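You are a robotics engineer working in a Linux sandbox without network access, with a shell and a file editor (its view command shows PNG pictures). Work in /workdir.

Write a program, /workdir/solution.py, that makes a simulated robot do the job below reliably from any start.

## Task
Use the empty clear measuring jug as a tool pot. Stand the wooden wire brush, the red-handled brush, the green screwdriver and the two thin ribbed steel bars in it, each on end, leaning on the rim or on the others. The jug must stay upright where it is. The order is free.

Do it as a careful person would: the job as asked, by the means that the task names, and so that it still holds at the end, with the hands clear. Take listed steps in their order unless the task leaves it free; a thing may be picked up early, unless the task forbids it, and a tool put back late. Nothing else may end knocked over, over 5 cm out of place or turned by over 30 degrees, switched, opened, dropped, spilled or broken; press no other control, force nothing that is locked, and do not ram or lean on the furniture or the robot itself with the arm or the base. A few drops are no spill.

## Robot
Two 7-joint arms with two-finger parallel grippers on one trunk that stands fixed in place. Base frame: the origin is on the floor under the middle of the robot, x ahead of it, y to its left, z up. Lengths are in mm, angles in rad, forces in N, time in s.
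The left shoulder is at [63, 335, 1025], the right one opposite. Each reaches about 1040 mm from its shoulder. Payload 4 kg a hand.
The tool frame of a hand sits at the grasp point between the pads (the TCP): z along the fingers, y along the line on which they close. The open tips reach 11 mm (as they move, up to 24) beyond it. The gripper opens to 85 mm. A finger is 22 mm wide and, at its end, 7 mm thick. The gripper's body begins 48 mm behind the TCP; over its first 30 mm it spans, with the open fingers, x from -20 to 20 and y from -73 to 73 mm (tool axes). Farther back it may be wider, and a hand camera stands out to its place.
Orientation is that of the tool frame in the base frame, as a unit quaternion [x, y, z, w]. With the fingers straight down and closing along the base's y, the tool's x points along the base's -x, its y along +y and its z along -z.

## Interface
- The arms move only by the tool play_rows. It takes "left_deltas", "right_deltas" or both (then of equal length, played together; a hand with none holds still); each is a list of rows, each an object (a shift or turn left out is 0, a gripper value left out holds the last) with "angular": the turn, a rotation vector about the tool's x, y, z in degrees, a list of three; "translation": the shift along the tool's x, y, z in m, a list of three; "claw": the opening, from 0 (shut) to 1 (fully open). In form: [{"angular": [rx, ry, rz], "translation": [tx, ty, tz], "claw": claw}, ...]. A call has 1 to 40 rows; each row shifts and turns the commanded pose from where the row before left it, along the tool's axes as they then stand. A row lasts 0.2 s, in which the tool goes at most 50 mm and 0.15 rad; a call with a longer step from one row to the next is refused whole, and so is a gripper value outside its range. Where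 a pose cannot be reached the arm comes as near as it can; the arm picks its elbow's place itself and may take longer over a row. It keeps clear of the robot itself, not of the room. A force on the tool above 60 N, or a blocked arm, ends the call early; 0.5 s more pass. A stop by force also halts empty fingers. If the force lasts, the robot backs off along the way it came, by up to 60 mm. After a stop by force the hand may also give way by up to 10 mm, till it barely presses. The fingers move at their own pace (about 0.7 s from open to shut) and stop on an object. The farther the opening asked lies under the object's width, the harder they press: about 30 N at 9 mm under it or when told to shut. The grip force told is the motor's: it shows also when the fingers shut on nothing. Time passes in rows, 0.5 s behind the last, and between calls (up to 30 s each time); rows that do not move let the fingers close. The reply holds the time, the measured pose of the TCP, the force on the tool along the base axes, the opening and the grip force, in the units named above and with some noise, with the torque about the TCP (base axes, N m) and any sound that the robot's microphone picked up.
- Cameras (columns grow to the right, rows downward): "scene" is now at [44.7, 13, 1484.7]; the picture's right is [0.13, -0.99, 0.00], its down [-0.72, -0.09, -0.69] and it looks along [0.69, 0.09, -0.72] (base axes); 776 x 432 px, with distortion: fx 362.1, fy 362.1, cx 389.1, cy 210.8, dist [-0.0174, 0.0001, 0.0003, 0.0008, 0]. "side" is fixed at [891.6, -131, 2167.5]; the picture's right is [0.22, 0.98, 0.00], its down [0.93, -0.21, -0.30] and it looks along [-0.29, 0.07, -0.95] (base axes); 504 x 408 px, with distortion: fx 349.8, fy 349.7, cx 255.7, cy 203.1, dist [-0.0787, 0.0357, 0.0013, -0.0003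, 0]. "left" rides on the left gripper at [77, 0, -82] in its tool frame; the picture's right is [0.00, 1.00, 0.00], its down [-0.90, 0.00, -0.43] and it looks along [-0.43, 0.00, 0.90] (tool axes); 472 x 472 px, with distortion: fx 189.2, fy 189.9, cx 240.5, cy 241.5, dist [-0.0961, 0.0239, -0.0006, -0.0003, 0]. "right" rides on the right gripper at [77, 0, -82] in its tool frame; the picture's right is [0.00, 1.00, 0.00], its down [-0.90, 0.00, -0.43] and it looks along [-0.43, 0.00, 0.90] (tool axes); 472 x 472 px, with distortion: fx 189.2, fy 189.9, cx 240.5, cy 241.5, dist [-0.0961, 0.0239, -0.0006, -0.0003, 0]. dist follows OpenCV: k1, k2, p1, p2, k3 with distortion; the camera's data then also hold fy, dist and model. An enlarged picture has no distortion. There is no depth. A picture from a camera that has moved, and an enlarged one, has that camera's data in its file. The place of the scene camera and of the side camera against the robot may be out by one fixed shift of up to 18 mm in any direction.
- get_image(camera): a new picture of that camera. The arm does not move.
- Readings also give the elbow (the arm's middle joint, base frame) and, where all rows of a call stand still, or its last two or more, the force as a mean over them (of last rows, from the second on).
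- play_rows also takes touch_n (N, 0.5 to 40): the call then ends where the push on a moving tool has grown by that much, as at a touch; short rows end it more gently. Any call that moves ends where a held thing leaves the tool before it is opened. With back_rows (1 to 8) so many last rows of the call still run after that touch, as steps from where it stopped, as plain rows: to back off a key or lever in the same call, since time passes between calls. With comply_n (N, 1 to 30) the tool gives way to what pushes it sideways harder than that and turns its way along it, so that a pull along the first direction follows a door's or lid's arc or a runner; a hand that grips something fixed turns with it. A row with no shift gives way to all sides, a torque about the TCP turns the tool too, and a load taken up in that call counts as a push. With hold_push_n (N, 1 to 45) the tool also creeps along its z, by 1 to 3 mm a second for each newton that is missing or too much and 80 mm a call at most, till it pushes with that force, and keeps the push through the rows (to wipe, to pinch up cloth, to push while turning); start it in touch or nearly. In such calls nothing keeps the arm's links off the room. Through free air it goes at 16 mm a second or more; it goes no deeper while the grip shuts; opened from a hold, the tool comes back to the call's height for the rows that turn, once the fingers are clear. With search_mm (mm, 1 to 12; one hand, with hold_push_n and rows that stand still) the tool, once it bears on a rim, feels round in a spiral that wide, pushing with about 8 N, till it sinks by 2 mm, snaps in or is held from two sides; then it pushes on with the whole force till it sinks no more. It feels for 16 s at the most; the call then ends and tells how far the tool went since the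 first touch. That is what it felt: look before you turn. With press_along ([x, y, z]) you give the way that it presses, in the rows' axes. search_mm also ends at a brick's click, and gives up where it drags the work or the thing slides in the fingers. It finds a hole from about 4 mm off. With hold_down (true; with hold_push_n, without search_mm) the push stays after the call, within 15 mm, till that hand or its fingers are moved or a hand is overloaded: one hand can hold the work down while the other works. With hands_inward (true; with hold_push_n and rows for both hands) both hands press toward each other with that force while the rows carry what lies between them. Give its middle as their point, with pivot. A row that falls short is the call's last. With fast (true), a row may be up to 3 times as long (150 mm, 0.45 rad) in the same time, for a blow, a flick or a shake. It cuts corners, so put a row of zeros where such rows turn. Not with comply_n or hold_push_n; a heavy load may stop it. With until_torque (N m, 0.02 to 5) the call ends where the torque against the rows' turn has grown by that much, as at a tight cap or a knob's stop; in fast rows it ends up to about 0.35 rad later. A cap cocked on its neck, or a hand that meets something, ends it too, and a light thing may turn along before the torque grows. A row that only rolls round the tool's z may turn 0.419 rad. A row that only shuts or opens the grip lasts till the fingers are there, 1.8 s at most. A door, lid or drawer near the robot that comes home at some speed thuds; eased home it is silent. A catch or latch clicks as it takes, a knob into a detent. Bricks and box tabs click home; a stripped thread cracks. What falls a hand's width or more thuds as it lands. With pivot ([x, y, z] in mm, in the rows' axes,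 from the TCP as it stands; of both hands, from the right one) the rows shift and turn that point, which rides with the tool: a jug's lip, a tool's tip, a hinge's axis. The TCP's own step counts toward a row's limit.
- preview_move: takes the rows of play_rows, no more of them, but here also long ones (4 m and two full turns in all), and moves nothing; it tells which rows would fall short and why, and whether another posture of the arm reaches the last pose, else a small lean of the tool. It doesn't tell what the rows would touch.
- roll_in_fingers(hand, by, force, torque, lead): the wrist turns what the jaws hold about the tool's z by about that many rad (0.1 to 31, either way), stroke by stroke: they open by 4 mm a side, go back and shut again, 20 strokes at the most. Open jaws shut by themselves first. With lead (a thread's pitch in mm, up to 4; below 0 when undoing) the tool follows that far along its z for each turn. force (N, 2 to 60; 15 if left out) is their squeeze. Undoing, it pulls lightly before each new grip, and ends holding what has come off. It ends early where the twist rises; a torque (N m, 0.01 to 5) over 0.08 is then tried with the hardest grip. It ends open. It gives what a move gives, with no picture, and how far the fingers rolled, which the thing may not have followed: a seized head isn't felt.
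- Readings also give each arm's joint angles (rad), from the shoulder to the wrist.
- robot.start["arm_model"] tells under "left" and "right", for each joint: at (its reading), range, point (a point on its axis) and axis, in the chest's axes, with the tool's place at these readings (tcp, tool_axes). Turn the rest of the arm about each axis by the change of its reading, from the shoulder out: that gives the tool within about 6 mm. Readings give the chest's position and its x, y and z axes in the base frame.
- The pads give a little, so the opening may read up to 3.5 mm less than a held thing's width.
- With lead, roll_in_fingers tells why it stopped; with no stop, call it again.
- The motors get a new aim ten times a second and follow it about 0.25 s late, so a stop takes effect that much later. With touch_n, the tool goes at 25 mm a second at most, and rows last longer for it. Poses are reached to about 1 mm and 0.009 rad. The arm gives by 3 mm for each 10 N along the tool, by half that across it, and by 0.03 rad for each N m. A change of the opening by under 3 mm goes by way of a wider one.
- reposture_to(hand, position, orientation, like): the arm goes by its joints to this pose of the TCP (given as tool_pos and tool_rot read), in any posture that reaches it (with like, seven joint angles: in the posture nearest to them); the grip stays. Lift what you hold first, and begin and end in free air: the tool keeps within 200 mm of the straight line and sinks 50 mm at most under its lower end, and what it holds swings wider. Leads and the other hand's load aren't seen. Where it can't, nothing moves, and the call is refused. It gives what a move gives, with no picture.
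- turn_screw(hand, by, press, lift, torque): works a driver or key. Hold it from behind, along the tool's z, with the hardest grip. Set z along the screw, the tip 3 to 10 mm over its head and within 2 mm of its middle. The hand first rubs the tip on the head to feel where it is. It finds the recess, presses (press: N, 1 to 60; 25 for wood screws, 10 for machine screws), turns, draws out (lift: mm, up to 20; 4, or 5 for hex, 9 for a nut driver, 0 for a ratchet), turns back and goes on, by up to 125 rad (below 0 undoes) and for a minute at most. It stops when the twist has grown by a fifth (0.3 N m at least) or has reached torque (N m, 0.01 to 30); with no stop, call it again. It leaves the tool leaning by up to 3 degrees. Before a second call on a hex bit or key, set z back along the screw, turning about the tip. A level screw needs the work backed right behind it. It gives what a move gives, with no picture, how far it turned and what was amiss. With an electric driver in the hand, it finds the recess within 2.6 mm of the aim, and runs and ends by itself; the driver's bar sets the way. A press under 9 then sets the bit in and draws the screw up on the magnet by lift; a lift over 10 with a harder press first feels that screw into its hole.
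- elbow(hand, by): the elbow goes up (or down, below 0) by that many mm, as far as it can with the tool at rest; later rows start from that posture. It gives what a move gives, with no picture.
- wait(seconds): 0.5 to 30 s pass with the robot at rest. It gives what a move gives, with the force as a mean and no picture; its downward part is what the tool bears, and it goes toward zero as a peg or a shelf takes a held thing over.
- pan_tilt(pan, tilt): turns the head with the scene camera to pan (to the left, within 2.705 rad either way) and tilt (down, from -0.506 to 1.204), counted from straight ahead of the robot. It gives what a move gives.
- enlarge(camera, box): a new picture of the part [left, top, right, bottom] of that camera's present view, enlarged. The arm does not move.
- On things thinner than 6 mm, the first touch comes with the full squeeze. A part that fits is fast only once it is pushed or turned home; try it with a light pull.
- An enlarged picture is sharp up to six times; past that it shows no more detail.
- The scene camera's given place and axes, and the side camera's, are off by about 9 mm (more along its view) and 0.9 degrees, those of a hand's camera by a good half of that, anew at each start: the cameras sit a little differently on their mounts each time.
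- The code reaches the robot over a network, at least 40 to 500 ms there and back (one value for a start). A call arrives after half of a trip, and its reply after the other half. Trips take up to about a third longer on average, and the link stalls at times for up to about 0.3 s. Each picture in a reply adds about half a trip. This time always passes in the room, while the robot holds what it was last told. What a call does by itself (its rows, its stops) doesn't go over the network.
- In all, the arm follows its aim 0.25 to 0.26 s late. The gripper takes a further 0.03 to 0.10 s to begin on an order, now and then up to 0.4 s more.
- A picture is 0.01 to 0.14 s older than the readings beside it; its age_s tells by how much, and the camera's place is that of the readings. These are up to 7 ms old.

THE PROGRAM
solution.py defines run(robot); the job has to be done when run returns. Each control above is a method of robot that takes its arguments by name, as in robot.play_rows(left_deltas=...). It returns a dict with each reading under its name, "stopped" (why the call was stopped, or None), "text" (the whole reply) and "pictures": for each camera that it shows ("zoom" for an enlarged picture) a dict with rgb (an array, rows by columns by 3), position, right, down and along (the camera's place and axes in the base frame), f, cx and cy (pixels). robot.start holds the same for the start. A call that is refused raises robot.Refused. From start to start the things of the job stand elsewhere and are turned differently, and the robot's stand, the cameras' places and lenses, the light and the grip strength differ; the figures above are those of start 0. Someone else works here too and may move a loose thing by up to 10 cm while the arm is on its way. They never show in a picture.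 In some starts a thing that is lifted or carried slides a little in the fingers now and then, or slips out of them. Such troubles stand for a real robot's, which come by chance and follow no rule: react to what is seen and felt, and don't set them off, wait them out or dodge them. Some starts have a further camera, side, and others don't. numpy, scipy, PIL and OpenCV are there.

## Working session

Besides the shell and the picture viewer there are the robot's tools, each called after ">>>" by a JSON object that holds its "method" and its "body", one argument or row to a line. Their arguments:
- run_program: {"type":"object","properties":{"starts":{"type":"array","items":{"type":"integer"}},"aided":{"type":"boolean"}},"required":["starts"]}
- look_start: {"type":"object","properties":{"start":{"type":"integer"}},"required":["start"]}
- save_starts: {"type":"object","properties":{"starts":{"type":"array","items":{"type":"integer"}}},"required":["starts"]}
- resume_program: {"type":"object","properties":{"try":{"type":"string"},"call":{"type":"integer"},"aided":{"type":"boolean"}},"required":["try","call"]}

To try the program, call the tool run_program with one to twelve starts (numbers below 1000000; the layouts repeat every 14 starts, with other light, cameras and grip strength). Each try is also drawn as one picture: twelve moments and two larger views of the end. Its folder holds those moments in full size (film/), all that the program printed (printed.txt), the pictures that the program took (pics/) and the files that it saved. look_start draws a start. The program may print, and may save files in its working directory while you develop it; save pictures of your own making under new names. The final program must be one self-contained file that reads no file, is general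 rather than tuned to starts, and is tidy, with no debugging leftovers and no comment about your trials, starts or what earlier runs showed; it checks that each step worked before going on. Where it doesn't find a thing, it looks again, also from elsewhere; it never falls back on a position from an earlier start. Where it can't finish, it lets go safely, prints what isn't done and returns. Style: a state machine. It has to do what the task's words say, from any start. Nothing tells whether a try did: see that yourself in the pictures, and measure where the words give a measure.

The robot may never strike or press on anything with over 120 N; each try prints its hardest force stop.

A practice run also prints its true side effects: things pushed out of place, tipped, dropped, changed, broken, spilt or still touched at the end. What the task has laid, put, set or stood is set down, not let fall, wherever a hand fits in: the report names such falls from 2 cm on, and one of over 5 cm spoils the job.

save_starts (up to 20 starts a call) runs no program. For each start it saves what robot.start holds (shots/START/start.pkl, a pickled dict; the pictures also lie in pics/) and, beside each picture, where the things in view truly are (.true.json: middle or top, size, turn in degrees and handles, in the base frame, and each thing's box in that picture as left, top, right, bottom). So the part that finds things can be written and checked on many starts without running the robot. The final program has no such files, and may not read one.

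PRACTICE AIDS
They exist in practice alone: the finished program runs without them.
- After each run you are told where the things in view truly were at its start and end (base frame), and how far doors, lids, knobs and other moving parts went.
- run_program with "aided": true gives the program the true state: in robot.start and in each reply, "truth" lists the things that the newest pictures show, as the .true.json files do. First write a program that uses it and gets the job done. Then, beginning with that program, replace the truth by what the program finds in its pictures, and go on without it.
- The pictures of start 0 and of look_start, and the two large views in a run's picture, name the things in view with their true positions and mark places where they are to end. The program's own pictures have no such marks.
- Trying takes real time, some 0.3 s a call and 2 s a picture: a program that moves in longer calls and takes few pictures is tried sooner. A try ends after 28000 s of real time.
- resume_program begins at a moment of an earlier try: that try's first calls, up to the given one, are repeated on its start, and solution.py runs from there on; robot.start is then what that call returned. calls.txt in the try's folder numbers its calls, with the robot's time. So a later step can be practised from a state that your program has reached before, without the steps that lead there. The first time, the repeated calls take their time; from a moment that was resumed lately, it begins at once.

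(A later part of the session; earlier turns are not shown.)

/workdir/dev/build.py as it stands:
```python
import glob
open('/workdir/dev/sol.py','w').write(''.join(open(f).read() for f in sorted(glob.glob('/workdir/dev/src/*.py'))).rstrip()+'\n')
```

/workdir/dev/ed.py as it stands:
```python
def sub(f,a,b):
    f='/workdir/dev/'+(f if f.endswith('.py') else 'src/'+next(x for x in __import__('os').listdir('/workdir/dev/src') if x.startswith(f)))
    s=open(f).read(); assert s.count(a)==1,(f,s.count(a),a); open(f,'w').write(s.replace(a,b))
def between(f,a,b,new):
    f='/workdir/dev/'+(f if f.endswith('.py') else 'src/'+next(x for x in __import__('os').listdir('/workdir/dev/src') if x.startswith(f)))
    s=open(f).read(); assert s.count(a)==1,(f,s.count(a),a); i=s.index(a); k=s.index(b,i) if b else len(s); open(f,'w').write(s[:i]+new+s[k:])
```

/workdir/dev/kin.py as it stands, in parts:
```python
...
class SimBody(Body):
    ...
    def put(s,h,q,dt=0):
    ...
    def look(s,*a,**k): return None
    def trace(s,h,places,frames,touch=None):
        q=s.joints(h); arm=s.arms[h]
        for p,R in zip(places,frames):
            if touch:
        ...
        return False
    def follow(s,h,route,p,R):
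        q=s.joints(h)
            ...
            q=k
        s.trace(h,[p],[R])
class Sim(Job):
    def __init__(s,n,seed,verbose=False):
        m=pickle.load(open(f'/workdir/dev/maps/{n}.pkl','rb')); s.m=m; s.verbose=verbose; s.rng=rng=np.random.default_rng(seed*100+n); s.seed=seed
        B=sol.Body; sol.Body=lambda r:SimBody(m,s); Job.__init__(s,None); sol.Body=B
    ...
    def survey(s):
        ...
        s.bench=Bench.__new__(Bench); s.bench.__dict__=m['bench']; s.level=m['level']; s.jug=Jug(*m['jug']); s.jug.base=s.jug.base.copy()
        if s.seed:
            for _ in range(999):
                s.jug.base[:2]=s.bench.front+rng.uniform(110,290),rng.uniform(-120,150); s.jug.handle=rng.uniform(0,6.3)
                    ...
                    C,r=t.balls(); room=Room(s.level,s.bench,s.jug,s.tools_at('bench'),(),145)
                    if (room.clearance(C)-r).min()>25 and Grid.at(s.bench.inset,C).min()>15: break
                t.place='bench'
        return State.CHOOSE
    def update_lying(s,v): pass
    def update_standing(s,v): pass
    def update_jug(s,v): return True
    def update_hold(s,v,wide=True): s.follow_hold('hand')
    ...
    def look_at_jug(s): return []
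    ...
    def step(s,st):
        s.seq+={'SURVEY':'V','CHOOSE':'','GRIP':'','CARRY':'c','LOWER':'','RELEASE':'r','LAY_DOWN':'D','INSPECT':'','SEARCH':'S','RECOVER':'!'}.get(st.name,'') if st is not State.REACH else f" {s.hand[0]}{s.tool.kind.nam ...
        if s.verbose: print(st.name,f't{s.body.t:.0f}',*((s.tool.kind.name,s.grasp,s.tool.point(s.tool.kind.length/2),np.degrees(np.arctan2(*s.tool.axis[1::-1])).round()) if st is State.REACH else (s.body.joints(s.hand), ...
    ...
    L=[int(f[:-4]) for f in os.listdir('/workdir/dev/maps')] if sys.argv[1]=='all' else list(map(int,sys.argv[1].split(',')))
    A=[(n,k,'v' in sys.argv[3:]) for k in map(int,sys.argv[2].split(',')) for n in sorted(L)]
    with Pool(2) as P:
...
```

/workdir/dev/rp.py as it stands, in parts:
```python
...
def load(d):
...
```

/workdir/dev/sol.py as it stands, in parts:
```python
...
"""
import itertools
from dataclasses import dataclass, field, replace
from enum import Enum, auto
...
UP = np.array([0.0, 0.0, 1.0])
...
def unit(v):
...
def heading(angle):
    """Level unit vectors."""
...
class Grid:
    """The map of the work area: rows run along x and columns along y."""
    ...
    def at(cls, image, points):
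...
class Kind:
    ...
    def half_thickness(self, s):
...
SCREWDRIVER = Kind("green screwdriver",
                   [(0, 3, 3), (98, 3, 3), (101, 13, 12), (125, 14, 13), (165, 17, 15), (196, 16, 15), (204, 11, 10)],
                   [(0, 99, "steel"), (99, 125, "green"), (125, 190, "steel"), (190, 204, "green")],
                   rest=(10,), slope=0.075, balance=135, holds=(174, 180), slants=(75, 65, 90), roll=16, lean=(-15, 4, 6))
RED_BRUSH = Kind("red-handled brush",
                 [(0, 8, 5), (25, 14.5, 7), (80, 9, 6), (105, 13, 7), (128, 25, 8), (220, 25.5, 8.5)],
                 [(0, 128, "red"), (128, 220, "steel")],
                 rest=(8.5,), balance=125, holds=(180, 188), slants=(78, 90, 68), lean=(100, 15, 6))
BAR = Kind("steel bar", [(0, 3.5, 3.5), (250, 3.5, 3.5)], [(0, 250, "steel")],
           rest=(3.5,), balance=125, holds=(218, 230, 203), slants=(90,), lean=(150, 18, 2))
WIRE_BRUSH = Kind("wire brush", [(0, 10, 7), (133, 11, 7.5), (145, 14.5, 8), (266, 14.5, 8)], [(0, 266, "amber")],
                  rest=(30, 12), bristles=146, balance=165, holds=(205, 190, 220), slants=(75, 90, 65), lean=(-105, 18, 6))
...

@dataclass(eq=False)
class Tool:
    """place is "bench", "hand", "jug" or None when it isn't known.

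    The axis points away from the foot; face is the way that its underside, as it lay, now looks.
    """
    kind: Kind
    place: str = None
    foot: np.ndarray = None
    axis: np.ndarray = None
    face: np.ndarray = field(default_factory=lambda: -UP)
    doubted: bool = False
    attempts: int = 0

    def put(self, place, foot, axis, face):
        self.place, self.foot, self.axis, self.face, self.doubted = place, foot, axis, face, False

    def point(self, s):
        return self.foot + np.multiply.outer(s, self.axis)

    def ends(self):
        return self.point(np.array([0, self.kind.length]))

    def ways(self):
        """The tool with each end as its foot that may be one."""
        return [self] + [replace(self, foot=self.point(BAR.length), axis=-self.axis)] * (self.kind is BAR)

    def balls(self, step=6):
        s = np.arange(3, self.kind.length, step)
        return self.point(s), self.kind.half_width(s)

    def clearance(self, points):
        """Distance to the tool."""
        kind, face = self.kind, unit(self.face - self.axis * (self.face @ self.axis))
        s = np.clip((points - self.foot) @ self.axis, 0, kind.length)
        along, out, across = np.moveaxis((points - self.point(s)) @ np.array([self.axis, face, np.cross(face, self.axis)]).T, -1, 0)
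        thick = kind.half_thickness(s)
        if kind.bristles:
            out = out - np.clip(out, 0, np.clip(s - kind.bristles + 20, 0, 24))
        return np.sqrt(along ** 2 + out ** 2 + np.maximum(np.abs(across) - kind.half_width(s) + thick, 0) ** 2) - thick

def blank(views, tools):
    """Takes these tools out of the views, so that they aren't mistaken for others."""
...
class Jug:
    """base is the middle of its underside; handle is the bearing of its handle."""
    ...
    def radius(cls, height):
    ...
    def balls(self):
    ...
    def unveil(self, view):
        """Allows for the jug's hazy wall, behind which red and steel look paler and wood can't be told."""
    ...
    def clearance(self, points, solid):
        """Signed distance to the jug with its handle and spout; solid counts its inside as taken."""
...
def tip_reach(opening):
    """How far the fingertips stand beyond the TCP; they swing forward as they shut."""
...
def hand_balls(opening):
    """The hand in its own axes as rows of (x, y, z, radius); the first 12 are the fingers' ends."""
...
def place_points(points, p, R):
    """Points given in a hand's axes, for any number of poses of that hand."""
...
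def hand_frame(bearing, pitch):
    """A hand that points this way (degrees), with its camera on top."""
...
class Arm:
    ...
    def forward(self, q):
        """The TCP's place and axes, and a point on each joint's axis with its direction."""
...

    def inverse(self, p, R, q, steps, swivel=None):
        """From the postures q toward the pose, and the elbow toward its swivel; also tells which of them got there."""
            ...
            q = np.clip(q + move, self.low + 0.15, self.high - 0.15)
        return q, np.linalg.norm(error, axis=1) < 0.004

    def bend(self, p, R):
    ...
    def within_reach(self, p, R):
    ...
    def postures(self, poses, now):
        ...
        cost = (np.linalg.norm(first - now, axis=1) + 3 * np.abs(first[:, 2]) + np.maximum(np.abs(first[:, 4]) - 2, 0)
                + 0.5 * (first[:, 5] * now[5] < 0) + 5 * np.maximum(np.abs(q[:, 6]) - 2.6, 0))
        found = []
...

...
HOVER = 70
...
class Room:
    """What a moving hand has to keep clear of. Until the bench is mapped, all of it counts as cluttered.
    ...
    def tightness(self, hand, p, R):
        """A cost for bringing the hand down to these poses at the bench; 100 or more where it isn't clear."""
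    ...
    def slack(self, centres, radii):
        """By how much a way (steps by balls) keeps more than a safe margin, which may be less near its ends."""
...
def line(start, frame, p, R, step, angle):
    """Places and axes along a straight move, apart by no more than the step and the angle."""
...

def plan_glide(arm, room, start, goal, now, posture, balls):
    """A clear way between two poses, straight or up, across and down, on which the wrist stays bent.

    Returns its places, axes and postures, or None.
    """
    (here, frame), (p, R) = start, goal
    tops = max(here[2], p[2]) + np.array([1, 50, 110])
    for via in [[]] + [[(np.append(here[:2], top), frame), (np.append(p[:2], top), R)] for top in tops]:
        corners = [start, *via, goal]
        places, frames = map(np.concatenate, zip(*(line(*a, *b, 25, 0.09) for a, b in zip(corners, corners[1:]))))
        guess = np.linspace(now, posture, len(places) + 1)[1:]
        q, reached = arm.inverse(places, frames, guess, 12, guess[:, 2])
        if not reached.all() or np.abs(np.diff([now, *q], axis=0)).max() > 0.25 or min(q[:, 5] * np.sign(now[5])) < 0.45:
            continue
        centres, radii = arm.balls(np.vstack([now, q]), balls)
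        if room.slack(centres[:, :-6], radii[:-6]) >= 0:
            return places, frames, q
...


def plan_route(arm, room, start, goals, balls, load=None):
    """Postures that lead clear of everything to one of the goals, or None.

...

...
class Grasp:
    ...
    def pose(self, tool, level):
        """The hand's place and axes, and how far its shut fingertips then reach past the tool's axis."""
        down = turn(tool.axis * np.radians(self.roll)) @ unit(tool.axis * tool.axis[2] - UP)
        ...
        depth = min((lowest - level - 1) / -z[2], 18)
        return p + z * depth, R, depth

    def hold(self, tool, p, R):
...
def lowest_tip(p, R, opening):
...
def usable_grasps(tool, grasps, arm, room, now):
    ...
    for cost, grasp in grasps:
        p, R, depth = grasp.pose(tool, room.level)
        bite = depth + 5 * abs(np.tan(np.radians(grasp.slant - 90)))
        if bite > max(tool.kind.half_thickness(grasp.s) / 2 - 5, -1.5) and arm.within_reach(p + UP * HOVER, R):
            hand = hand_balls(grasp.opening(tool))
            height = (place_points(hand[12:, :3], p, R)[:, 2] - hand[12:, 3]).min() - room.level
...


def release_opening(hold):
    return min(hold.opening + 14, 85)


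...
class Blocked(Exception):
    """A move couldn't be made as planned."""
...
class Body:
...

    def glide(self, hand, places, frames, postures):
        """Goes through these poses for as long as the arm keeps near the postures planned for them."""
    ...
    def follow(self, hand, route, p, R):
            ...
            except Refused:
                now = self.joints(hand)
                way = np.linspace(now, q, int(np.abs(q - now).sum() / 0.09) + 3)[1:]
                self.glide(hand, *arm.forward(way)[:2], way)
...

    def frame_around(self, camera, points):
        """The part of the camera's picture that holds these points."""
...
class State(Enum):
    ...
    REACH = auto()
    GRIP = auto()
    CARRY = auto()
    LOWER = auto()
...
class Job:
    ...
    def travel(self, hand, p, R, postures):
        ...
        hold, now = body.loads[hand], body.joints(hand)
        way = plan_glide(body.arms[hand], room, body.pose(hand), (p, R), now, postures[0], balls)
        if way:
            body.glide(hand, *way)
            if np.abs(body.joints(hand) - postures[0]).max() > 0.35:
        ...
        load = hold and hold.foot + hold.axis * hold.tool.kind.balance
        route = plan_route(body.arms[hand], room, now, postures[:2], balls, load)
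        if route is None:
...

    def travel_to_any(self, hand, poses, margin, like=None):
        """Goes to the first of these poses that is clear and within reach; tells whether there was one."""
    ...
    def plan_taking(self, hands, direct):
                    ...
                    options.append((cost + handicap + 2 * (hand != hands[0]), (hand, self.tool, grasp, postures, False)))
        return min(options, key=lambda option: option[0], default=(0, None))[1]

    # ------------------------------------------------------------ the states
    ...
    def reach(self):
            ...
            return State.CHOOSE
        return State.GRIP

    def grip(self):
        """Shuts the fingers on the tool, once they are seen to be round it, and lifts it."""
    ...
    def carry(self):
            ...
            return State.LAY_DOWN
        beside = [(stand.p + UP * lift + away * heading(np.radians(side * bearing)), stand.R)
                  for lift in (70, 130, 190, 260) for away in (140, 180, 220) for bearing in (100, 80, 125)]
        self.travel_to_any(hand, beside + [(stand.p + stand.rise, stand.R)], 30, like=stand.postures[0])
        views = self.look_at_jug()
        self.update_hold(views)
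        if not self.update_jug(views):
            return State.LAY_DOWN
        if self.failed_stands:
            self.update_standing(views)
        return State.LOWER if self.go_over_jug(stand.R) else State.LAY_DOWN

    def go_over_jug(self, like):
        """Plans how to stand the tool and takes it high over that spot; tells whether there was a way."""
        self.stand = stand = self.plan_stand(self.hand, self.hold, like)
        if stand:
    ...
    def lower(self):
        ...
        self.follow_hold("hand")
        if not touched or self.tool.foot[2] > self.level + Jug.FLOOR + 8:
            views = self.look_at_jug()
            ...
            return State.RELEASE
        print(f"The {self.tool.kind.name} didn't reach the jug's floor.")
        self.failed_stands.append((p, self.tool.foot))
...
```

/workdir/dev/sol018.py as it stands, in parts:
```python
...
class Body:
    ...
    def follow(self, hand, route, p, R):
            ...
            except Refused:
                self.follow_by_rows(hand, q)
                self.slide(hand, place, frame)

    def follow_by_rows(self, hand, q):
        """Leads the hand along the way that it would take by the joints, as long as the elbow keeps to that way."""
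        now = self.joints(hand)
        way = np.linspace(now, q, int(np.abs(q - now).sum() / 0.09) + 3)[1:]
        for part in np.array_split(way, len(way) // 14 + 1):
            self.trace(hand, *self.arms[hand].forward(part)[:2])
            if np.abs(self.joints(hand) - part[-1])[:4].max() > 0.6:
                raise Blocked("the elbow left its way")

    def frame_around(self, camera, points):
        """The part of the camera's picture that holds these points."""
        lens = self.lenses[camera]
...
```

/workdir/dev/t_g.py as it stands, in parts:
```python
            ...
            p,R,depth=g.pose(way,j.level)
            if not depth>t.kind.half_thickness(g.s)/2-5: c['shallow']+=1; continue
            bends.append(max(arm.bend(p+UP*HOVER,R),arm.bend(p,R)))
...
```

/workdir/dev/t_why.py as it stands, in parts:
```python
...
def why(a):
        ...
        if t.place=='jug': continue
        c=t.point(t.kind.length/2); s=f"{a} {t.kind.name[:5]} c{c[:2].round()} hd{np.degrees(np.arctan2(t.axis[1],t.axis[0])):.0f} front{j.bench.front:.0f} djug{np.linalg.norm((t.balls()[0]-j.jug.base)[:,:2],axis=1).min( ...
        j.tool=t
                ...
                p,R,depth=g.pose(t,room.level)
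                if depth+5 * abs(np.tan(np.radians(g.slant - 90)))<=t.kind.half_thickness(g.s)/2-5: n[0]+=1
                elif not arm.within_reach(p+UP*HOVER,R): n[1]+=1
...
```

```bash
cd /workdir/dev; cat > t_ref2.py <<'E'
import sys,glob,pickle,os
from rp import *
np.set_printoptions(precision=2,suppress=True,linewidth=170)
out=[]
for d in sorted(glob.glob('/workdir/runs/017*')+glob.glob('/workdir/runs/019*')):
    start,calls=load(d); last=start; arms={h:Arm(start['arm_model'][h],np.array(start['chest position'])) for h in HANDS}
    for name,k,r in calls:
        if name=='reposture_to':
            h=k['hand']; q0=np.array(last[h+'_joint angles']); q1=np.array(k['like']); p,R=arms[h].forward(np.linspace(q0,q1,20))[:2]
            w=last[h+'_width']; held=last[h+'_gripper_force']>5; s=218 if w<9 else 190
            u=unit(p[-1]-p[0]); dev=np.linalg.norm(np.cross(p-p[0],u),axis=1).max()
            out.append((isinstance(r,str),held,w,dev,min(p[0,2],p[-1,2])-p[:,2].min(),p[:,2].min(),(p[:,2]-s*R[:,2,0]).min(),q0[5]*q1[5]<0,np.abs(q1-q0).max(),np.abs(q1[3]),p[-1,0]))
        if not isinstance(r,str) and 'left_tool_pos' in r: last=r
o=np.array(out); print(len(o),o[:,0].sum(),'held',o[:,1].sum(),'refused unheld',(o[:,0]*(1-o[:,1])).sum())
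print('ref held w dev sink zmin footmin flip dq q3 x'); print(o[o[:,0]>0].round(1))
h=o[o[:,1]>0]
for a,b in((850,930),(930,950),(950,970),(970,1000),(1000,1050),(1050,1500)):
    m=(h[:,6]>a)&(h[:,6]<=b); print(a,b,m.sum(),h[m,0].sum())
print('flip',h[h[:,7]>0,0].mean(),(h[:,7]>0).sum(),'unheld flips',((o[:,7]>0)&(o[:,1]==0)).sum())
E
python t_ref2.py
```

```text
1572 39.0 held 681.0 refused unheld 0.0
ref held w dev sink zmin footmin flip dq q3 x
[[   1.     1.     7.2   45.9    0.  1134.7  961.4    1.     1.4    1.9  703.4]
 [   1.     1.     7.2   33.6   17.5 1140.3  950.2    0.     1.     2.1  496.3]
 [   1.     1.     7.1   91.1    0.  1036.1  954.7    1.     1.7    1.8  737.3]
 [   1.     1.     7.1   30.7   16.7 1149.   931.9    0.     0.8    2.1  507.6]
 [   1.     1.    50.7   63.3    0.  1113.4  977.3    1.     1.5    1.3  881. ]
 [   1.     1.     7.1   15.2    0.  1126.2  943.5    0.     0.7    1.1  745.2]
 [   1.     1.     7.2   96.8    0.  1065.3 1241.8    1.     1.6    0.9  920.4]
 [   1.     1.     7.2   77.4    0.  1091.  1296.8    1.     1.3    1.   875.4]
 [   1.     1.     7.    68.2    0.   973.8  984.7    1.     1.5    2.   700.2]
 [   1.     1.     7.    13.6    3.9 1153.7  937.2    0.     0.7    2.1  654.3]
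 [   1.     1.     7.2   17.5    0.  1136.7  937.6    0.     0.7    1.9  654.7]
 [   1.     1.     7.2   73.3   35.2 1119.2  938.7    1.     1.1    1.9  615.6]
 [   1.     1.     7.    43.     0.  1309.5 1126.9    1.     1.2    1.   655.8]
 [   1.     1.     7.   175.     0.  1101.   981.3    1.     2.5    0.8  881.2]
 [   1.     1.     7.    37.9    0.  1154.6  943.     0.     0.6    1.6  621.6]
 [   1.     1.     7.    61.2    0.  1190.6  973.5    0.     1.     0.6  730.9]
 [   1.     1.     6.9    9.6    0.  1106.7  945.2    0.     0.4    1.7  624.1]
 [   1.     1.    50.1   19.4    0.   996.8 1033.7    0.     0.5    0.3  770.8]
 [   1.     1.     7.6    7.5    0.  1130.3  942.2    0.     0.6    1.2  678.1]
 [   1.     1.    29.6   24.8    3.9 1122.   939.6    0.     0.9    2.2  602.8]
 [   1.     1.     7.2    4.8    0.  1137.   942.9    0.     0.3    1.4  642.6]
 [   1.     1.     7.3   58.8    0.  1178.5  973.2    0.     0.9    1.5  611.7]
 [   1.     1.     7.3    3.8    0.  1224.  1055.8    0.     0.3    0.9  615.8]
 [   1.     1.     7.3   91.    37.2 1244.4 1030.1    1.     1.3    0.7  871.9]
 [   1.     1.     7.3   60.1   30.8 1144.8  962.7    1.     1.     1.7  782.9]
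 [   1.     1.     7.3   59.1   52.2 1102.   910.2    1.     1.1    1.5  762.8]
 [   1.     1.     7.3   44.8    0.  1216.4 1290.8    1.     1.7    1.9  724.4]
 [   1.     1.     7.3   30.7    0.  1376.9 1184.1    0.     0.6    0.9  830.6]
 [   1.     1.     6.9   11.5    0.  1215.2 1313.8    0.     0.7    1.8  597.4]
 [   1.     1.     6.9   20.     0.  1263.8 1223.7    0.     0.6    1.8  751. ]
 [   1.     1.     6.9   60.7    0.  1140.6  948.1    0.     1.     1.5  690.6]
 [   1.     1.     6.9   15.3    0.  1249.8 1045.     0.     0.4    1.1  641.5]
 [   1.     1.     7.1   10.4    0.  1157.   951.1    0.     0.5    1.   708.5]
 [   1.     1.     7.2   51.1   23.9 1298.8 1092.1    1.     1.2    0.9  857.7]
 [   1.     1.     7.2    7.2    0.  1132.5  943.3    0.     0.4    1.3  669.3]
 [   1.     1.    50.3   56.5    0.  1003.3  941.4    1.     1.4    1.5  843.8]
 [   1.     1.     7.1   10.1    0.  1123.9  938.4    0.     0.8    2.3  628. ]
 [   1.     1.     7.3   11.9    0.  1149.8  947.6    0.     0.4    1.   724.4]
 [   1.     1.     6.9   19.1    0.  1105.   945.5    0.     0.7    2.   634.7]]
850 930 41 1.0
930 950 119 16.0
950 970 131 5.0
970 1000 152 5.0
1000 1050 82 3.0
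1050 1500 154 9.0
flip 0.5 30 unheld flips 12
```

```bash
cd /workdir/dev; python - <<'E'
from ed import *
sub('40',"def inverse(self, p, R, q, steps, swivel=None):","def inverse(self, p, R, q, steps, swivel=None, tolerance=0.004):")
sub('40',"np.linalg.norm(error, axis=1) < 0.004\n","""np.linalg.norm(error, axis=1) < tolerance

    def track(self, now, places, frames):
        \"\"\"The postures, from this one on, that the arm takes when it is led through the poses, as far as it gets.\"\"\"
        postures = [now]
        for p, R in zip(places, frames):
            q, reached = self.inverse(p, R, postures[-1][None], 3, tolerance=0.015)
            if not reached[0] or np.abs(q - postures[-1]).max() > 0.3:
                break
            postures.append(q[0])
        return np.array(postures)
""")
between('50',"def plan_glide(","def plan_route(",'''def plan_glide(arm, room, start, goal, now, posture, balls):
    """Places and axes on a clear way, straight or up, across and down, that ends near the posture; or None."""
    (here, frame), (p, R) = start, goal
    tops = max(here[2], p[2]) + np.array([1, 50, 110])
    for via in [[]] + [[(np.append(here[:2], top), frame), (np.append(p[:2], top), R)] for top in tops]:
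        corners = [start, *via, goal]
        places, frames = map(np.concatenate, zip(*(line(*a, *b, 25, 0.09) for a, b in zip(corners, corners[1:]))))
        q = arm.track(now, places, frames)
        if len(q) > len(places) and np.abs(q[-1] - posture).max() < 0.8 and np.abs(q[:, 5]).min() > 0.35:
            centres, radii = arm.balls(q, balls)
            if room.slack(centres[:, :-6], radii[:-6]) >= 0:
                return places, frames
    return None


''')
between('60',"    def glide(","    def follow(","")
between('60',"                now = self.joints(hand)\n","    def frame_around",'''                self.follow_by_rows(hand, q)
                self.slide(hand, place, frame)

    def follow_by_rows(self, hand, q):
        """Leads the hand along the way that it would take by the joints, as far as the elbow will keep to that way."""
        arm, now = self.arms[hand], self.joints(hand)
        places, frames, joints, _ = arm.forward(np.linspace(now, q, int(np.abs(q - now).sum() / 0.09) + 3))
        elbows = arm.forward(arm.track(now, places[1:], frames[1:]))[2][:, 3]
        count = np.argmax(np.append(np.linalg.norm(elbows - joints[:len(elbows), 3], axis=1) > 70, True))
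        self.trace(hand, places[1:count], frames[1:count])
        if count < len(places):
            raise Blocked("the elbow can't keep to the way")

''')
sub('70',"body.glide(hand, *way)","body.trace(hand, *way)")
sub('70',"        way = plan_glide(body.arms[hand], room, body.pose(hand), (p, R), now, postures[0], balls)\n","        way = now[5] * postures[0][5] > 0 and plan_glide(body.arms[hand], room, body.pose(hand), (p, R), now, postures[0], balls)\n")
sub('40',"+ 0.5 * (first[:, 5] * now[5] < 0)","+ 1.2 * (first[:, 5] * now[5] < 0)")
# harness: loaded repostures are refused now and then
between('kin.py',"    def follow(s,h,route,p,R):","class Sim(",'''    class robot:
        class Refused(Exception): pass
        reposture_to=None
    def call(s,h,control,hand,position,orientation,like):
        q=s.joints(h); k=np.array(like)
        if s.loads[h] and (abs(k[0])*1e3+abs(q[1])*1e2)%1<(.5 if q[5]*k[5]<0 else .05): raise Refused('refused')
        for x in np.linspace(q,k,7)[1:]: s.put(h,x,(1+np.abs(k-q).max()*2.6)/6)
        s.trace(h,[np.array(position)],[Rotation.from_quat(orientation).as_matrix()]); return False
''')
sub('kin.py',"        q=s.joints(h); arm=s.arms[h]\n        for p,R in zip(places,frames):","        q=s.joints(h); arm=s.arms[h]; p=s.pose(h)[0]\n        for p,R in zip(places,frames):")
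E
python build.py; python kin.py all 0 > /tmp/k1.txt; cut -c1-36 /tmp/k0.txt | paste - <(cut -c1-150 /tmp/k1.txt)
```

```text
2/0 ok t406 len12 fl1 hi42 off0 cpu1	2/0 ok t333 len10 fl0 hi23 off0 cpu16 c[3, 10, 5, 1, 2] V lG~D lGcr lRcr rWcr rScr rScr
3/0 ok t409 len17 fl5 hi47 off0 cpu1	3/0 ok t346 len11 fl1 hi39 off10 cpu16 c[3, 6, 2, 8, 14] V lGcr lRcr rWcr rScr rScr
4/0 ok t402 len13 fl3 hi33 off0 cpu1	4/0 ok t348 len10 fl1 hi30 off0 cpu19 c[3, 2, 3, 12, 10] V lGcr lR~D lRcr rWcr rSc[the elbow can't keep to the wa]!cr lScr
5/0 ok t476 len15 fl5 hi34 off11 cpu	5/0 ok t382 len12 fl2 hi25 off9 cpu20 c[3, 2, 3, 11, 13] V rS~D rS~D lG~D lGcr lRcr rWcr rScr rScr
6/0 ok t405 len13 fl1 hi33 off0 cpu2	6/0 ok t333 len10 fl1 hi32 off0 cpu20 c[3, 2, 8, 2, 9] V lGcr lR~D lRcr rWcr rScr rScr
7/0 ok t381 len12 fl1 hi26 off0 cpu1	7/0 ok t299 len9 fl1 hi10 off0 cpu12 c[4, 3, 2, 4, 10] V lGcr lRcr rWcr rScr rScr
8/0 ok t425 len14 fl4 hi60 off0 cpu1	8/0 ok t409 len13 fl4 hi43 off0 cpu20 c[3, 10, 13, 6, 8] V lGcr lRcr rWcr rS~D rScr rScr
9/0 ok t509 len17 fl7 hi49 off3 cpu2	9/0 ok t450 len12 fl1 hi40 off1 cpu21 c[3, 2, 8, 3, 14] V rS~D lGcr lR~D lRcr rW~D rWcr rScr rScr
10/0 ok t483 len19 fl6 hi35 off7 cpu	10/0 ok t397 len12 fl3 hi26 off19 cpu22 c[3, 2, 7, 2, 10] V rS~D lGcr lR~D lRcr rWcr rSc[the elbow can't keep to the wa]!cr rS~D rScr
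11/0 ok t470 len16 fl2 hi68 off0 cpu	11/0 ok t402 len13 fl2 hi32 off0 cpu19 c[3, 3, 3, 4, 18] V lS~D lG~D rGcr lRcr rWcr rScr lScr
12/0 ok t460 len15 fl4 hi46 off3 cpu	12/0 ok t372 len12 fl1 hi29 off0 cpu19 c[3, 5, 7, 10, 14] V lG~D lGcr lRcr rW~D rWcr rScr rScr
13/0 ok t511 len20 fl3 hi54 off2 cpu	13/0 ok t435 len14 fl2 hi44 off8 cpu22 c[3, 3, 3, 8, 12] V rS~D lG~D lGcr lRcr rW~D rWcr rScr rScr
12 of 12	12 of 12
```

```bash
cd /workdir/dev; python - <<'E'
from ed import *
between('70',"        beside = [(stand.p","        views = self.look_at_jug()\n        self.update_hold(views)\n        if not self.update_jug(views):\n            return State.LAY_DOWN","""        spots = [(lift / 60 + away / 100 + abs(bearing - 100) / 60, stand.p + UP * lift + away * heading(np.radians(side * bearing)))
                 for lift in (70, 130, 190, 260) for away in (140, 180, 220) for bearing in (100, 80, 60, 125)]
        spots.sort(key=lambda spot: spot[0] + max(self.bench.front + 120 - spot[1][0], 0) / 30)
        self.travel_to_any(hand, [(p, stand.R) for _, p in spots] + [(stand.p + stand.rise, stand.R)], 30, like=stand.postures[0])
""")
between('70',"        if not touched or self.tool.foot[2] >","        print(f\"The {self.tool.kind.name} didn't reach","""        views = self.look_at_jug()
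        self.update_jug(views)
        if not touched or self.tool.foot[2] > self.level + Jug.FLOOR + 8:
            for view in views:
                self.jug.unveil(view)
            blank(views, self.tools_at("jug"))
            self.update_hold(views, wide=False)
        *off, height = self.tool.foot - self.jug.base
        if np.hypot(*off) < Jug.radius(0) + 5 and height < Jug.FLOOR + (8 if touched else 3) + 4 * min(len(self.failed_stands), 2):
            return State.RELEASE
""")
sub('kin.py',"if (room.clearance(C)-r).min()>25 and","if c[0]<{SCREWDRIVER:945,RED_BRUSH:890,WIRE_BRUSH:835,BAR:855}[t.kind] and (room.clearance(C)-r).min()>22 and")
E
python build.py; time timeout 575 python kin.py all 1,2,3,4 > /tmp/kin.txt; grep -v ' ok ' /tmp/kin.txt | cut -c1-190; grep ' ok ' /tmp/kin.txt | grep '\[.*\[' | cut -c1-170
```

```text
3/1 FAIL t400 len12 fl3 hi15 off0 cpu19 c[3, 8, 2, 7] V rW~D rS~D lG~D lGcr lRcr rWcr rScr[Not done: not in the jug: stee]
9/1 FAIL t342 len9 fl0 hi5 off0 cpu22 c[8, 2] V lR~D rS~D lGcr lRcr rW~D rW~D rW~D rW~D rW~D[no free place for the tool]!D[no free place for the tool]!D[no 
12/3 FAIL t254 len8 fl1 hi12 off0 cpu12 c[3, 3, 1] V rW~D lGcr rWcr rScr[Not done: not in the jug: red-]
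5/4 FAIL t300 len10 fl1 hi23 off0 cpu19 c[6, 2, 7, 6] V lGcr lR~D lRcr rW~D rWcr rScr[Not done: not in the jug: stee]
7/4 FAIL t331 len10 fl1 hi14 off0 cpu18 c[3, 2, 7, 9] V rW~D lGcr lR~D lRcr rWcr rScr[Not done: not in the jug: stee]
13/4 FAIL t300 len9 fl1 hi19 off0 cpu14 c[3, 2, 2, 11] V lGcr lR~D lRcr rWcr rScr[Not done: not in the jug: stee]
42 of 48
4/3 ok t398 len12 fl3 hi19 off0 cpu21 c[3, 3, 2, 8, 11] V lR~D lGcr lRcr rW~D rWcr rScr rS~D rSc[the elbow can't keep to the wa]!cr
7/3 ok t366 len11 fl2 hi18 off0 cpu18 c[3, 11, 4, 7, 16] V lR~D lGc[the elbow can't keep to the wa]!cr lRcr rW~D rWcr rScr rScr
real	7m26.143s
user	14m31.229s
sys	0m4.558s
```

```bash
cd /workdir/dev; sed -i 's/<=t.kind.half_thickness(g.s)\/2-5/<=max(t.kind.half_thickness(g.s)\/2-5,-1.5)/; s/ att{t.attempts}/ jug{j.jug.base[:2].round()} att{t.attempts}/' t_why.py; python t_why.py | grep .; python kin.py 9 1 v | tail -22 | cut -c1-170 | head -14
```

```text
(3, 1) steel c[ 810. -111.] hd-155 front554 djug85 jug[720. -59.] att0 l[1800, 468, 0, 0] r[1800, 376, 92, 0]
(9, 1) wire  c[ 730. -264.] hd-45 front604 djug329 jug[812. 107.] att5 l[0, 1806, 84, 0] r[0, 1092, 0, 798]
(9, 1) steel c[ 750. -374.] hd167 front604 djug483 jug[812. 107.] att0 l[1800, 468, 0, 0] r[1800, 272, 24, 172]
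(9, 1) steel c[772. -94.] hd-174 front604 djug195 jug[812. 107.] att1 l[1800, 444, 24, 0] r[1800, 352, 0, 116]
(12, 3) red-h c[849. 295.] hd95 front602 djug216 jug[811. -22.] att0 l[704, 556, 0, 0] r[704, 556, 0, 0]
(12, 3) steel c[ 838. -241.] hd-70 front602 djug104 jug[811. -22.] att0 l[1800, 468, 0, 0] r[1800, 468, 0, 0]
(5, 4) steel c[767. -35.] hd-170 front554 djug75 jug[697.  29.] att0 l[1800, 420, 48, 0] r[1800, 368, 100, 0]
(7, 4) steel c[808. -19.] hd150 front552 djug86 jug[691. -51.] att0 l[1800, 416, 52, 0] r[1800, 460, 8, 0]
(13, 4) steel c[823.   4.] hd83 front554 djug150 jug[672.  11.] att0 l[1800, 468, 0, 0] r[1800, 468, 0, 0]
GRIP t255 [ 0.1  1.  -0.   0.4 -0.1  1.6  0.6] [ 754.4 -189.7 1007.8]
LAY_DOWN t263 [ 0.1  1.  -0.   0.4 -0.1  1.6  0.6] [ 754.4 -189.7 1007.8]
CHOOSE t274 [ 0.2  1.   0.3  0.5 -0.1  1.6 -0.8] [ 751.8 -270.1 1003.2]
REACH t274 wire brush Grasp(s=165, slant=101, roll=0, flip=1, spare=52) [ 729.9 -248.2  932.4] -45.0
GRIP t275 [ 0.2  1.   0.3  0.5 -0.1  1.6 -0.8] [ 751.8 -270.1 1007.8]
LAY_DOWN t283 [ 0.2  1.   0.3  0.5 -0.1  1.6 -0.8] [ 751.8 -270.1 1007.8]
CHOOSE t294 [ 0.1  1.  -0.   0.5 -0.1  1.6  0.6] [ 754.4 -205.3 1003.2]
REACH t294 wire brush Grasp(s=165, slant=101, roll=0, flip=1, spare=52) [ 732.1 -226.7  932.4] 44.0
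GRIP t295 [ 0.1  1.  -0.   0.4 -0.1  1.6  0.6] [ 754.4 -205.3 1007.8]
LAY_DOWN t302 [ 0.1  1.  -0.   0.4 -0.1  1.6  0.6] [ 754.4 -205.3 1007.8]
CHOOSE t314 [ 0.2  1.   0.3  0.5 -0.1  1.6 -0.8] [ 751.8 -285.6 1003.2]
REACH t314 wire brush Grasp(s=165, slant=101, roll=0, flip=1, spare=52) [ 729.9 -263.7  932.4] -45.0
GRIP t315 [ 0.2  1.   0.3  0.5 -0.1  1.6 -0.8] [ 751.8 -285.6 1007.8]
LAY_DOWN t322 [ 0.2  1.   0.3  0.5 -0.1  1.6 -0.8] [ 751.8 -285.6 1007.8]
```

```bash
cd /workdir/dev; python - <<'E'
from ed import *
between('kin.py',"        if s.seed:\n            for _ in range(999):","        return State.CHOOSE\n    def update_lying","""        for t,(k,f,a) in zip(s.tools,m['tools']): t.put('bench',f,a,-UP)
        if s.seed:
            o=np.array([s.bench.front,-50*(s.n in(3,4,7,8,13)),s.level]); N=[(210,240),(150,400),(150,-345),(146,-260),(146,-120)]
            def lay(t,xy,h):
                t.axis=unit(heading(h)+UP*t.kind.slope); t.foot=o+(*xy,t.kind.rest[0])-t.axis*t.kind.length/2
            for t,xy in zip(s.tools,N): lay(t,xy,0)
            s.jug.base=o+(150,20,0)
            for i in rng.permutation(6):
                for _ in range(60):
                    d=heading(rng.uniform(0,6.3))[:2]*185*np.sqrt(rng.random()); h=rng.uniform(0,6.3)
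                    if i==5:
                        J=Jug(o+(150+d[0],20+d[1],0),h)
                        if d[0]>-90 and s.bench.clearance(J.base+UP*30+heading(np.arange(12)/2)*75).min()>15 and min((J.clearance(t.balls()[0],True)-t.balls()[1]).min() for t in s.tools)>40: s.jug=J; break
                    else:
                        t=s.tools[i]; old=t.foot,t.axis; lay(t,N[i]+d,h); C,r=t.balls(); room=Room(s.level,s.bench,s.jug,[u for u in s.tools if u is not t],(),145)
                        if (room.clearance(C)-r).min()>18 and (s.jug.clearance(C,True)-r).min()>40 and Grid.at(s.bench.inset,C).min()>8: break
                        t.foot,t.axis=old
""")
sub('kin.py',"s.m=m; s.verbose","s.m=m; s.n=n; s.verbose")
E
(timeout 3000 python kin.py all 1,2,3,4,5,6,7,8 > /tmp/kin.txt; python t_why.py > /tmp/why.txt) > /dev/null 2>&1 &
sleep 575; wc -l /tmp/kin.txt
```

```text
62 /tmp/kin.txt
```

```bash
sleep 480; cd /workdir/dev; grep -v ' ok ' /tmp/kin.txt | cut -c1-170; grep . /tmp/why.txt
```

```text
2/1 FAIL t310 len8 fl0 hi13 off0 cpu18 c[3, 9, 6] V rS~D lGcr lRcr rW~D rWcr rSc[the elbow can't keep to the wa]!c[the elbow can't keep to the wa]!c[the elbow c
6/2 FAIL t281 len9 fl1 hi20 off0 cpu13 c[3, 2, 2, 8] V lGcr lRcr rWcr rScr[Not done: not in the jug: stee]
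11/2 FAIL t254 len8 fl1 hi12 off0 cpu14 c[2, 5, 10, 3] V lGcr lRcr rW~D rWcr rScr[Not done: not in the jug: stee]
5/3 FAIL t241 len8 fl1 hi20 off2 cpu11 c[3, 9, 2, 2] V lGcr lRcr rSc[the elbow can't keep to the wa]!cr rScr[Not done: not in the jug: wire]
2/5 FAIL t292 len9 fl1 hi15 off0 cpu14 c[3, 7, 1, 4] V rS~D lGcr lRcr rScr rScr[Not done: not in the jug: wire]
10/5 FAIL t285 len9 fl2 hi15 off2 cpu13 c[3, 2, 2, 5] V lG~D lGcr lRcr rScr rScr[Not done: not in the jug: wire]
11/5 FAIL t312 len10 fl2 hi40 off0 cpu18 c[3, 10, 4, 7] V lGcr lR~D lRcr rWcr rScr[Not done: not in the jug: stee]
12/5 FAIL t307 len10 fl1 hi19 off0 cpu17 c[3, 2, 7, 9] V lG~D lGcr lR~D lRcr rWcr rScr[Not done: not in the jug: stee]
13/5 FAIL t317 len11 fl3 hi21 off0 cpu16 c[2, 2, 4, 8] V rS~D lRcr rW~D rWcr rScr rScr[Not done: not in the jug: gree]
12/6 FAIL t243 len8 fl0 hi9 off0 cpu15 c[2, 7, 7] V lR~D lRcr rW~D rWcr rScr[Not done: not in the jug: gree]
2/7 FAIL t338 len10 fl3 hi33 off0 cpu15 c[3, 4, 4, 9] V rS~D lGcr rWcr rScr rScr[Not done: not in the jug: red-]
9/8 FAIL t293 len9 fl1 hi10 off0 cpu15 c[3, 7, 2] V rS~D lG~D lGcr lR~D lRcr rScr[Not done: not in the jug: wire]
84 of 96
(2, 1) steel c[ 691. -171.] hd-169 front554 djug263 jug[750. 107.] att1 l[1800, 452, 16, 0] r[1800, 208, 0, 260]
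(2, 1) steel c[ 777. -253.] hd-177 front554 djug361 jug[750. 107.] att1 l[1800, 468, 0, 0] r[1800, 312, 0, 156]
(6, 2) steel c[778.   2.] hd91 front504 djug112 jug[664. 119.] att0 l[1800, 468, 0, 0] r[1800, 468, 0, 0]
(11, 2) steel c[ 854. -259.] hd-70 front554 djug223 jug[667.  25.] att0 l[1800, 468, 0, 0] r[1800, 468, 0, 0]
(5, 3) wire  c[ 870. -398.] hd94 front554 djug444 jug[616. 100.] att0 l[0, 1890, 0, 0] r[0, 1890, 0, 0]
(2, 5) wire  c[ 879. -349.] hd-91 front554 djug263 jug[780.  24.] att0 l[0, 1890, 0, 0] r[0, 1890, 0, 0]
(10, 5) wire  c[ 870. -335.] hd-83 front552 djug394 jug[625. 114.] att0 l[0, 1890, 0, 0] r[0, 1890, 0, 0]
(11, 5) steel c[817. -63.] hd97 front554 djug182 jug[638. 137.] att0 l[1800, 468, 0, 0] r[1800, 468, 0, 0]
(12, 5) steel c[ 889. -269.] hd113 front602 djug205 jug[751.  30.] att0 l[1800, 468, 0, 0] r[1800, 468, 0, 0]
(13, 5) green c[902. 283.] hd-93 front554 djug307 jug[643.  11.] att0 l[440, 820, 0, 0] r[440, 820, 0, 0]
(12, 6) green c[949. 333.] hd-76 front602 djug390 jug[706. -47.] att0 l[440, 820, 0, 0] r[440, 820, 0, 0]
(12, 6) steel c[854. -62.] hd-84 front602 djug146 jug[706. -47.] att0 l[1800, 468, 0, 0] r[1800, 468, 0, 0]
(2, 7) red-h c[835. 349.] hd-83 front554 djug290 jug[686.   0.] att0 l[704, 556, 0, 0] r[704, 556, 0, 0]
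(9, 8) wire  c[ 932. -367.] hd83 front604 djug356 jug[753.  57.] att0 l[0, 1890, 0, 0] r[0, 1890, 0, 0]
(9, 8) steel c[ 819. -276.] hd-74 front604 djug219 jug[753.  57.] att0 l[1800, 468, 0, 0] r[1800, 468, 0, 0]
```

```bash
cd /workdir/dev; python - <<'E'
from ed import *
sub('50',"def release_opening(hold):",'''@dataclass
class Rake:
    """Not a grasp: the open fingertips go down behind the tool at s and draw it to one side (1 or -1) by the stroke."""
    s: float
    side: int
    pitch: float
    stroke: float

    def opening(self, _):
        return 55

    def way(self, tool):
        return self.side * unit(np.cross(UP, tool.axis))

    def pose(self, tool, level):
        """As that of a grasp."""
        way, opening = self.way(tool), self.opening(tool)
        R, hand = hand_frame(np.degrees(np.arctan2(-way[1], -way[0])), self.pitch), hand_balls(opening)
        p = tool.point(self.s) - R[:, 2] * tip_reach(opening)
        p[2] += level + 1 - lowest_tip(p, R, opening)
        while (tool.clearance(place_points(hand[:, :3], p, R)) - hand[:, 3]).min() < 8:
            p -= 2 * way
        return p, R, np.inf


def rakes(tool, arm, room):
    """Rakes that draw the tool nearer to the arm or into the open without meeting anything, each with a cost."""
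    (centres, radii), found = tool.balls(), []

    def awkwardness(shift):
        far = np.linalg.norm(tool.point(tool.kind.balance) + shift - arm.points[1])
        near_jug = np.linalg.norm(centres + shift - room.jug.base, axis=1).min()
        return max(far - 640, 0) + max(170 - near_jug, 0) + max(45 - np.mean(room.clearance(centres + shift) - radii), 0)

    for off, side, pitch, stroke in itertools.product((0, 25, -25, 55, -55), (1, -1), (85, 72, 60, 50, 42), (50, 85, 120)):
        rake = Rake(tool.kind.balance + off, side, pitch, stroke)
        shifts = np.outer(np.arange(stroke, 15, -20), rake.way(tool))
        swept, gain = centres + shifts[:, None], awkwardness(0) - awkwardness(shifts[0])
        if gain > 20 and (room.clearance(swept) - radii).min() > 6 and Grid.at(room.bench.inset, swept).min() > 25:
            p, R, _ = rake.pose(tool, room.level)
            tight = room.tightness(hand_balls(rake.opening(tool)), p + shifts, R).max()
            found.append((abs(off) / 10 + (90 - pitch) / 15 - gain / 25 + tight, rake))
    return found


def release_opening(hold):''')
sub('70',"    GRIP = auto()\n","    RAKE = auto()\n    GRIP = auto()\n")
sub('70',"""        return min(options, key=lambda option: option[0], default=(0, None))[1]
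""","""        for hand in () if options else hands:
            moves = rakes(self.tool, self.body.arms[hand], self.room(hand, self.tool))
            for cost, rake, postures in itertools.islice(self.grasps(hand, self.tool, moves), 1):
                options.append((cost, (hand, self.tool, rake, postures, False)))
        return min(options, key=lambda option: option[0], default=(0, None))[1]
""")
sub('70',"""        return State.GRIP

""","""        return State.RAKE if isinstance(self.grasp, Rake) else State.GRIP

    def rake(self):
        \"\"\"Draws a tool that can't be gripped where it lies along the bench, and looks where it has got to.\"\"\"
        body, hand, tool, way = self.body, self.hand, self.tool, self.grasp.way(self.tool)
        (p, R, _), before = self.grasp.pose(tool, self.level), tool.ends()
        if self.feel_down(p, R):
            body.slide(hand, body.pose(hand)[0] + way * (self.grasp.stroke + 8), R, step=4, touch=8)
            tool.foot = tool.foot + way * max((body.pose(hand)[0] - p) @ way - 8, 0)
            body.slide(hand, body.pose(hand)[0] - 6 * way + 3 * UP, R)
        else:
            self.failed_grasps.append(tool.point(self.grasp.s))
        body.slide(hand, body.pose(hand)[0] + UP * HOVER, R, step=10)
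        self.update_lying(self.look((hand, "scene"), box_around([before, tool.ends()], 80, 0)))
        return State.CHOOSE

""")
between('70',"        route = plan_route(body.arms[hand]","    def travel_to_any","""        for goals, low in ((postures[:2], load), (postures[1::-1], load), (postures[:2], None), (postures[1::-1], None)):
            route = plan_route(body.arms[hand], room, body.joints(hand), goals, balls, low)
            with contextlib.suppress(Refused):
                if route is not None:
                    return body.follow(hand, route, p, R)
        raise Blocked("there is no clear way")

""")
sub('00',"import itertools\n","import contextlib\nimport itertools\n")
sub('60','raise Blocked("the elbow can\'t keep to the way")','raise Refused("the elbow can\'t keep to the way")')
sub('kin.py',"'GRIP':''","'GRIP':'','RAKE':'K'")
sub('kin.py',"        return State.CHOOSE\n    def update_lying","        if 'JUG' in os.environ: s.jug.base[:2]=eval(os.environ['JUG'])\n        return State.CHOOSE\n    def update_lying")
sub('kin.py',"    A=[(n,k,'v' in sys.argv[3:]) for k in map(int,sys.argv[2].split(',')) for n in sorted(L)]","    A=[(n,k,'v' in sys.argv[3:]) for k in map(int,sys.argv[2].split(',')) for n in sorted(L)] if sys.argv[2]!='f' else [tuple(map(int,l.split()[0].split('/'))) for l in open('/tmp/kin.txt') if 'FAIL' in l]")
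E
python build.py; python kin.py all f | cut -c1-170;  JUG=812,107 python kin.py 9,12 0,1,2 | cut -c1-170
```

```text
2/1 ok t386 len11 fl1 hi36 off0 cpu19 c[3, 9, 6, 9, 8] V rS~D lGcr lRcr rW~D rWcr rScr rScr
6/2 FAIL t281 len9 fl1 hi20 off0 cpu15 c[3, 2, 2, 8] V lGcr lRcr rWcr rScr[Not done: not in the jug: stee]
11/2 FAIL t204 len7 fl1 hi9 off0 cpu12 c[2, 5, 10]                                           ^^^^^^^^^^^ | AttributeError: 'Rake' object has no attribute 'slant'
5/3 FAIL t131 len5 fl0 hi12 off0 cpu6 c[3, 9]                                           ^^^^^^^^^^^ | AttributeError: 'Rake' object has no attribute 'slant'
2/5 FAIL t171 len6 fl0 hi9 off0 cpu8 c[3, 7]                                           ^^^^^^^^^^^ | AttributeError: 'Rake' object has no attribute 'slant'
10/5 FAIL t163 len5 fl1 hi3 off0 cpu7 c[3, 2]                                           ^^^^^^^^^^^ | AttributeError: 'Rake' object has no attribute 'slant'
11/5 FAIL t34 len1 fl0 hi0 off0 cpu1 c[]                                           ^^^^^^^^^^^ | AttributeError: 'Rake' object has no attribute 'slant'
12/5 FAIL t236 len8 fl0 hi7 off0 cpu13 c[3, 2, 7]                                           ^^^^^^^^^^^ | AttributeError: 'Rake' object has no attribute 'slant'
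13/5 FAIL t66 len3 fl1 hi0 off0 cpu3 c[]                                           ^^^^^^^^^^^ | AttributeError: 'Rake' object has no attribute 'slant'
12/6 FAIL t39 len2 fl0 hi0 off0 cpu1 c[]                                           ^^^^^^^^^^^ | AttributeError: 'Rake' object has no attribute 'slant'
2/7 FAIL t137 len4 fl0 hi1 off0 cpu6 c[3]                                           ^^^^^^^^^^^ | AttributeError: 'Rake' object has no attribute 'slant'
9/8 FAIL t229 len7 fl0 hi5 off0 cpu12 c[3, 7]                                           ^^^^^^^^^^^ | AttributeError: 'Rake' object has no attribute 'slant'
1 of 12
9/0 ok t385 len12 fl1 hi32 off0 cpu23 c[3, 2, 8, 5, 15] V lGcr lR~D lRcr rW~D rWcr rScr rS~D rScr
12/0 ok t363 len13 fl3 hi27 off1 cpu22 c[3, 5, 6, 6, 14] V lG~D lGcr lRcr rW~D rWcr rScr lScr
9/1 ok t372 len11 fl1 hi34 off0 cpu18 c[2, 3, 6, 2, 4] V lGcr lRcr rW~D rWcr rScr rS~D rScr
12/1 ok t316 len10 fl1 hi44 off0 cpu15 c[3, 7, 2, 3, 14] V lGcr lRcr rWcr rScr rScr
9/2 ok t373 len11 fl0 hi33 off0 cpu17 c[3, 2, 6, 4, 9] V lG~D lGcr lRcr rWcr rScr lScr
12/2 ok t417 len11 fl2 hi35 off0 cpu23 c[3, 11, 16, 18, 17] V lG~D lGcr lR~D lRcr rWcr rScr rScr
6 of 6
```

```bash
cd /workdir/dev; python - <<'E'
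from ed import *
sub('50','''"""The hand's place and axes, and how far its shut fingertips then reach past the tool's axis."""''','''"""The hand's place and axes, and whether the shut fingertips then reach far enough round the tool."""''')
sub('50',"        return p + z * depth, R, depth\n","        return p + z * depth, R, depth + 5 * abs(cos / sin) > max(tool.kind.half_thickness(self.s) / 2 - 5, -1.5)\n")
between('50',"        p, R, depth = grasp.pose(tool, room.level)","            hand = hand_balls(grasp.opening(tool))","""        p, R, bites = grasp.pose(tool, room.level)
        if bites and arm.within_reach(p + UP * HOVER, R):
""")
sub('50',"return p, R, np.inf","return p, R, True")
sub('t_why.py',"if depth+5 * abs(np.tan(np.radians(g.slant - 90)))<=max(t.kind.half_thickness(g.s)/2-5,-1.5)","if not depth")
E
python build.py; python kin.py all f | cut -c1-170
```

```text
2/1 ok t386 len11 fl1 hi36 off0 cpu21 c[3, 9, 6, 9, 8] V rS~D lGcr lRcr rW~D rWcr rScr rScr
6/2 FAIL t281 len9 fl1 hi20 off0 cpu16 c[3, 2, 2, 8] V lGcr lRcr rWcr rScr[Not done: not in the jug: stee]
11/2 ok t360 len11 fl1 hi34 off6 cpu19 c[2, 5, 10, 3, 7] V lGcr lRcr rW~D rWcr rS~K rScr rScr
5/3 FAIL t241 len8 fl1 hi20 off2 cpu12 c[3, 9, 2, 2] V lGcr lRcr rSc[the elbow can't keep to the wa]!cr rScr[Not done: not in the jug: wire]
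2/5 FAIL t292 len9 fl1 hi15 off0 cpu14 c[3, 7, 1, 4] V rS~D lGcr lRcr rScr rScr[Not done: not in the jug: wire]
10/5 FAIL t285 len9 fl2 hi15 off2 cpu13 c[3, 2, 2, 5] V lG~D lGcr lRcr rScr rScr[Not done: not in the jug: wire]
11/5 ok t406 len13 fl2 hi46 off0 cpu22 c[3, 10, 4, 7, 16] V rS~K lGcr lR~D lRcr rWcr rScr rScr
12/5 ok t398 len12 fl1 hi25 off0 cpu22 c[3, 2, 7, 9, 14] V lG~D lGcr lR~D lRcr rWcr rS~K rS~D rScr rScr
13/5 ok t383 len14 fl5 hi19 off0 cpu21 c[5, 2, 9, 10, 14] V rS~D lG~K lGcr lRcr rW~D rWcr rScr rScr
12/6 FAIL t243 len8 fl0 hi9 off0 cpu18 c[2, 7, 7] V lR~D lRcr rW~D rWcr rScr[Not done: not in the jug: gree]
2/7 ok t388 len11 fl1 hi18 off0 cpu19 c[3, 7, 5, 7, 12] V rS~D lGcr lR~K lRcr rWcr rScr rScr
9/8 FAIL t397 len12 fl3 hi12 off0 cpu20 c[3, 7, 2, 2] V rS~D lG~D lGcr lR~D lRcr rS~K rS~D rScr rScr[Not done: not in the jug: wire]
6 of 12
```

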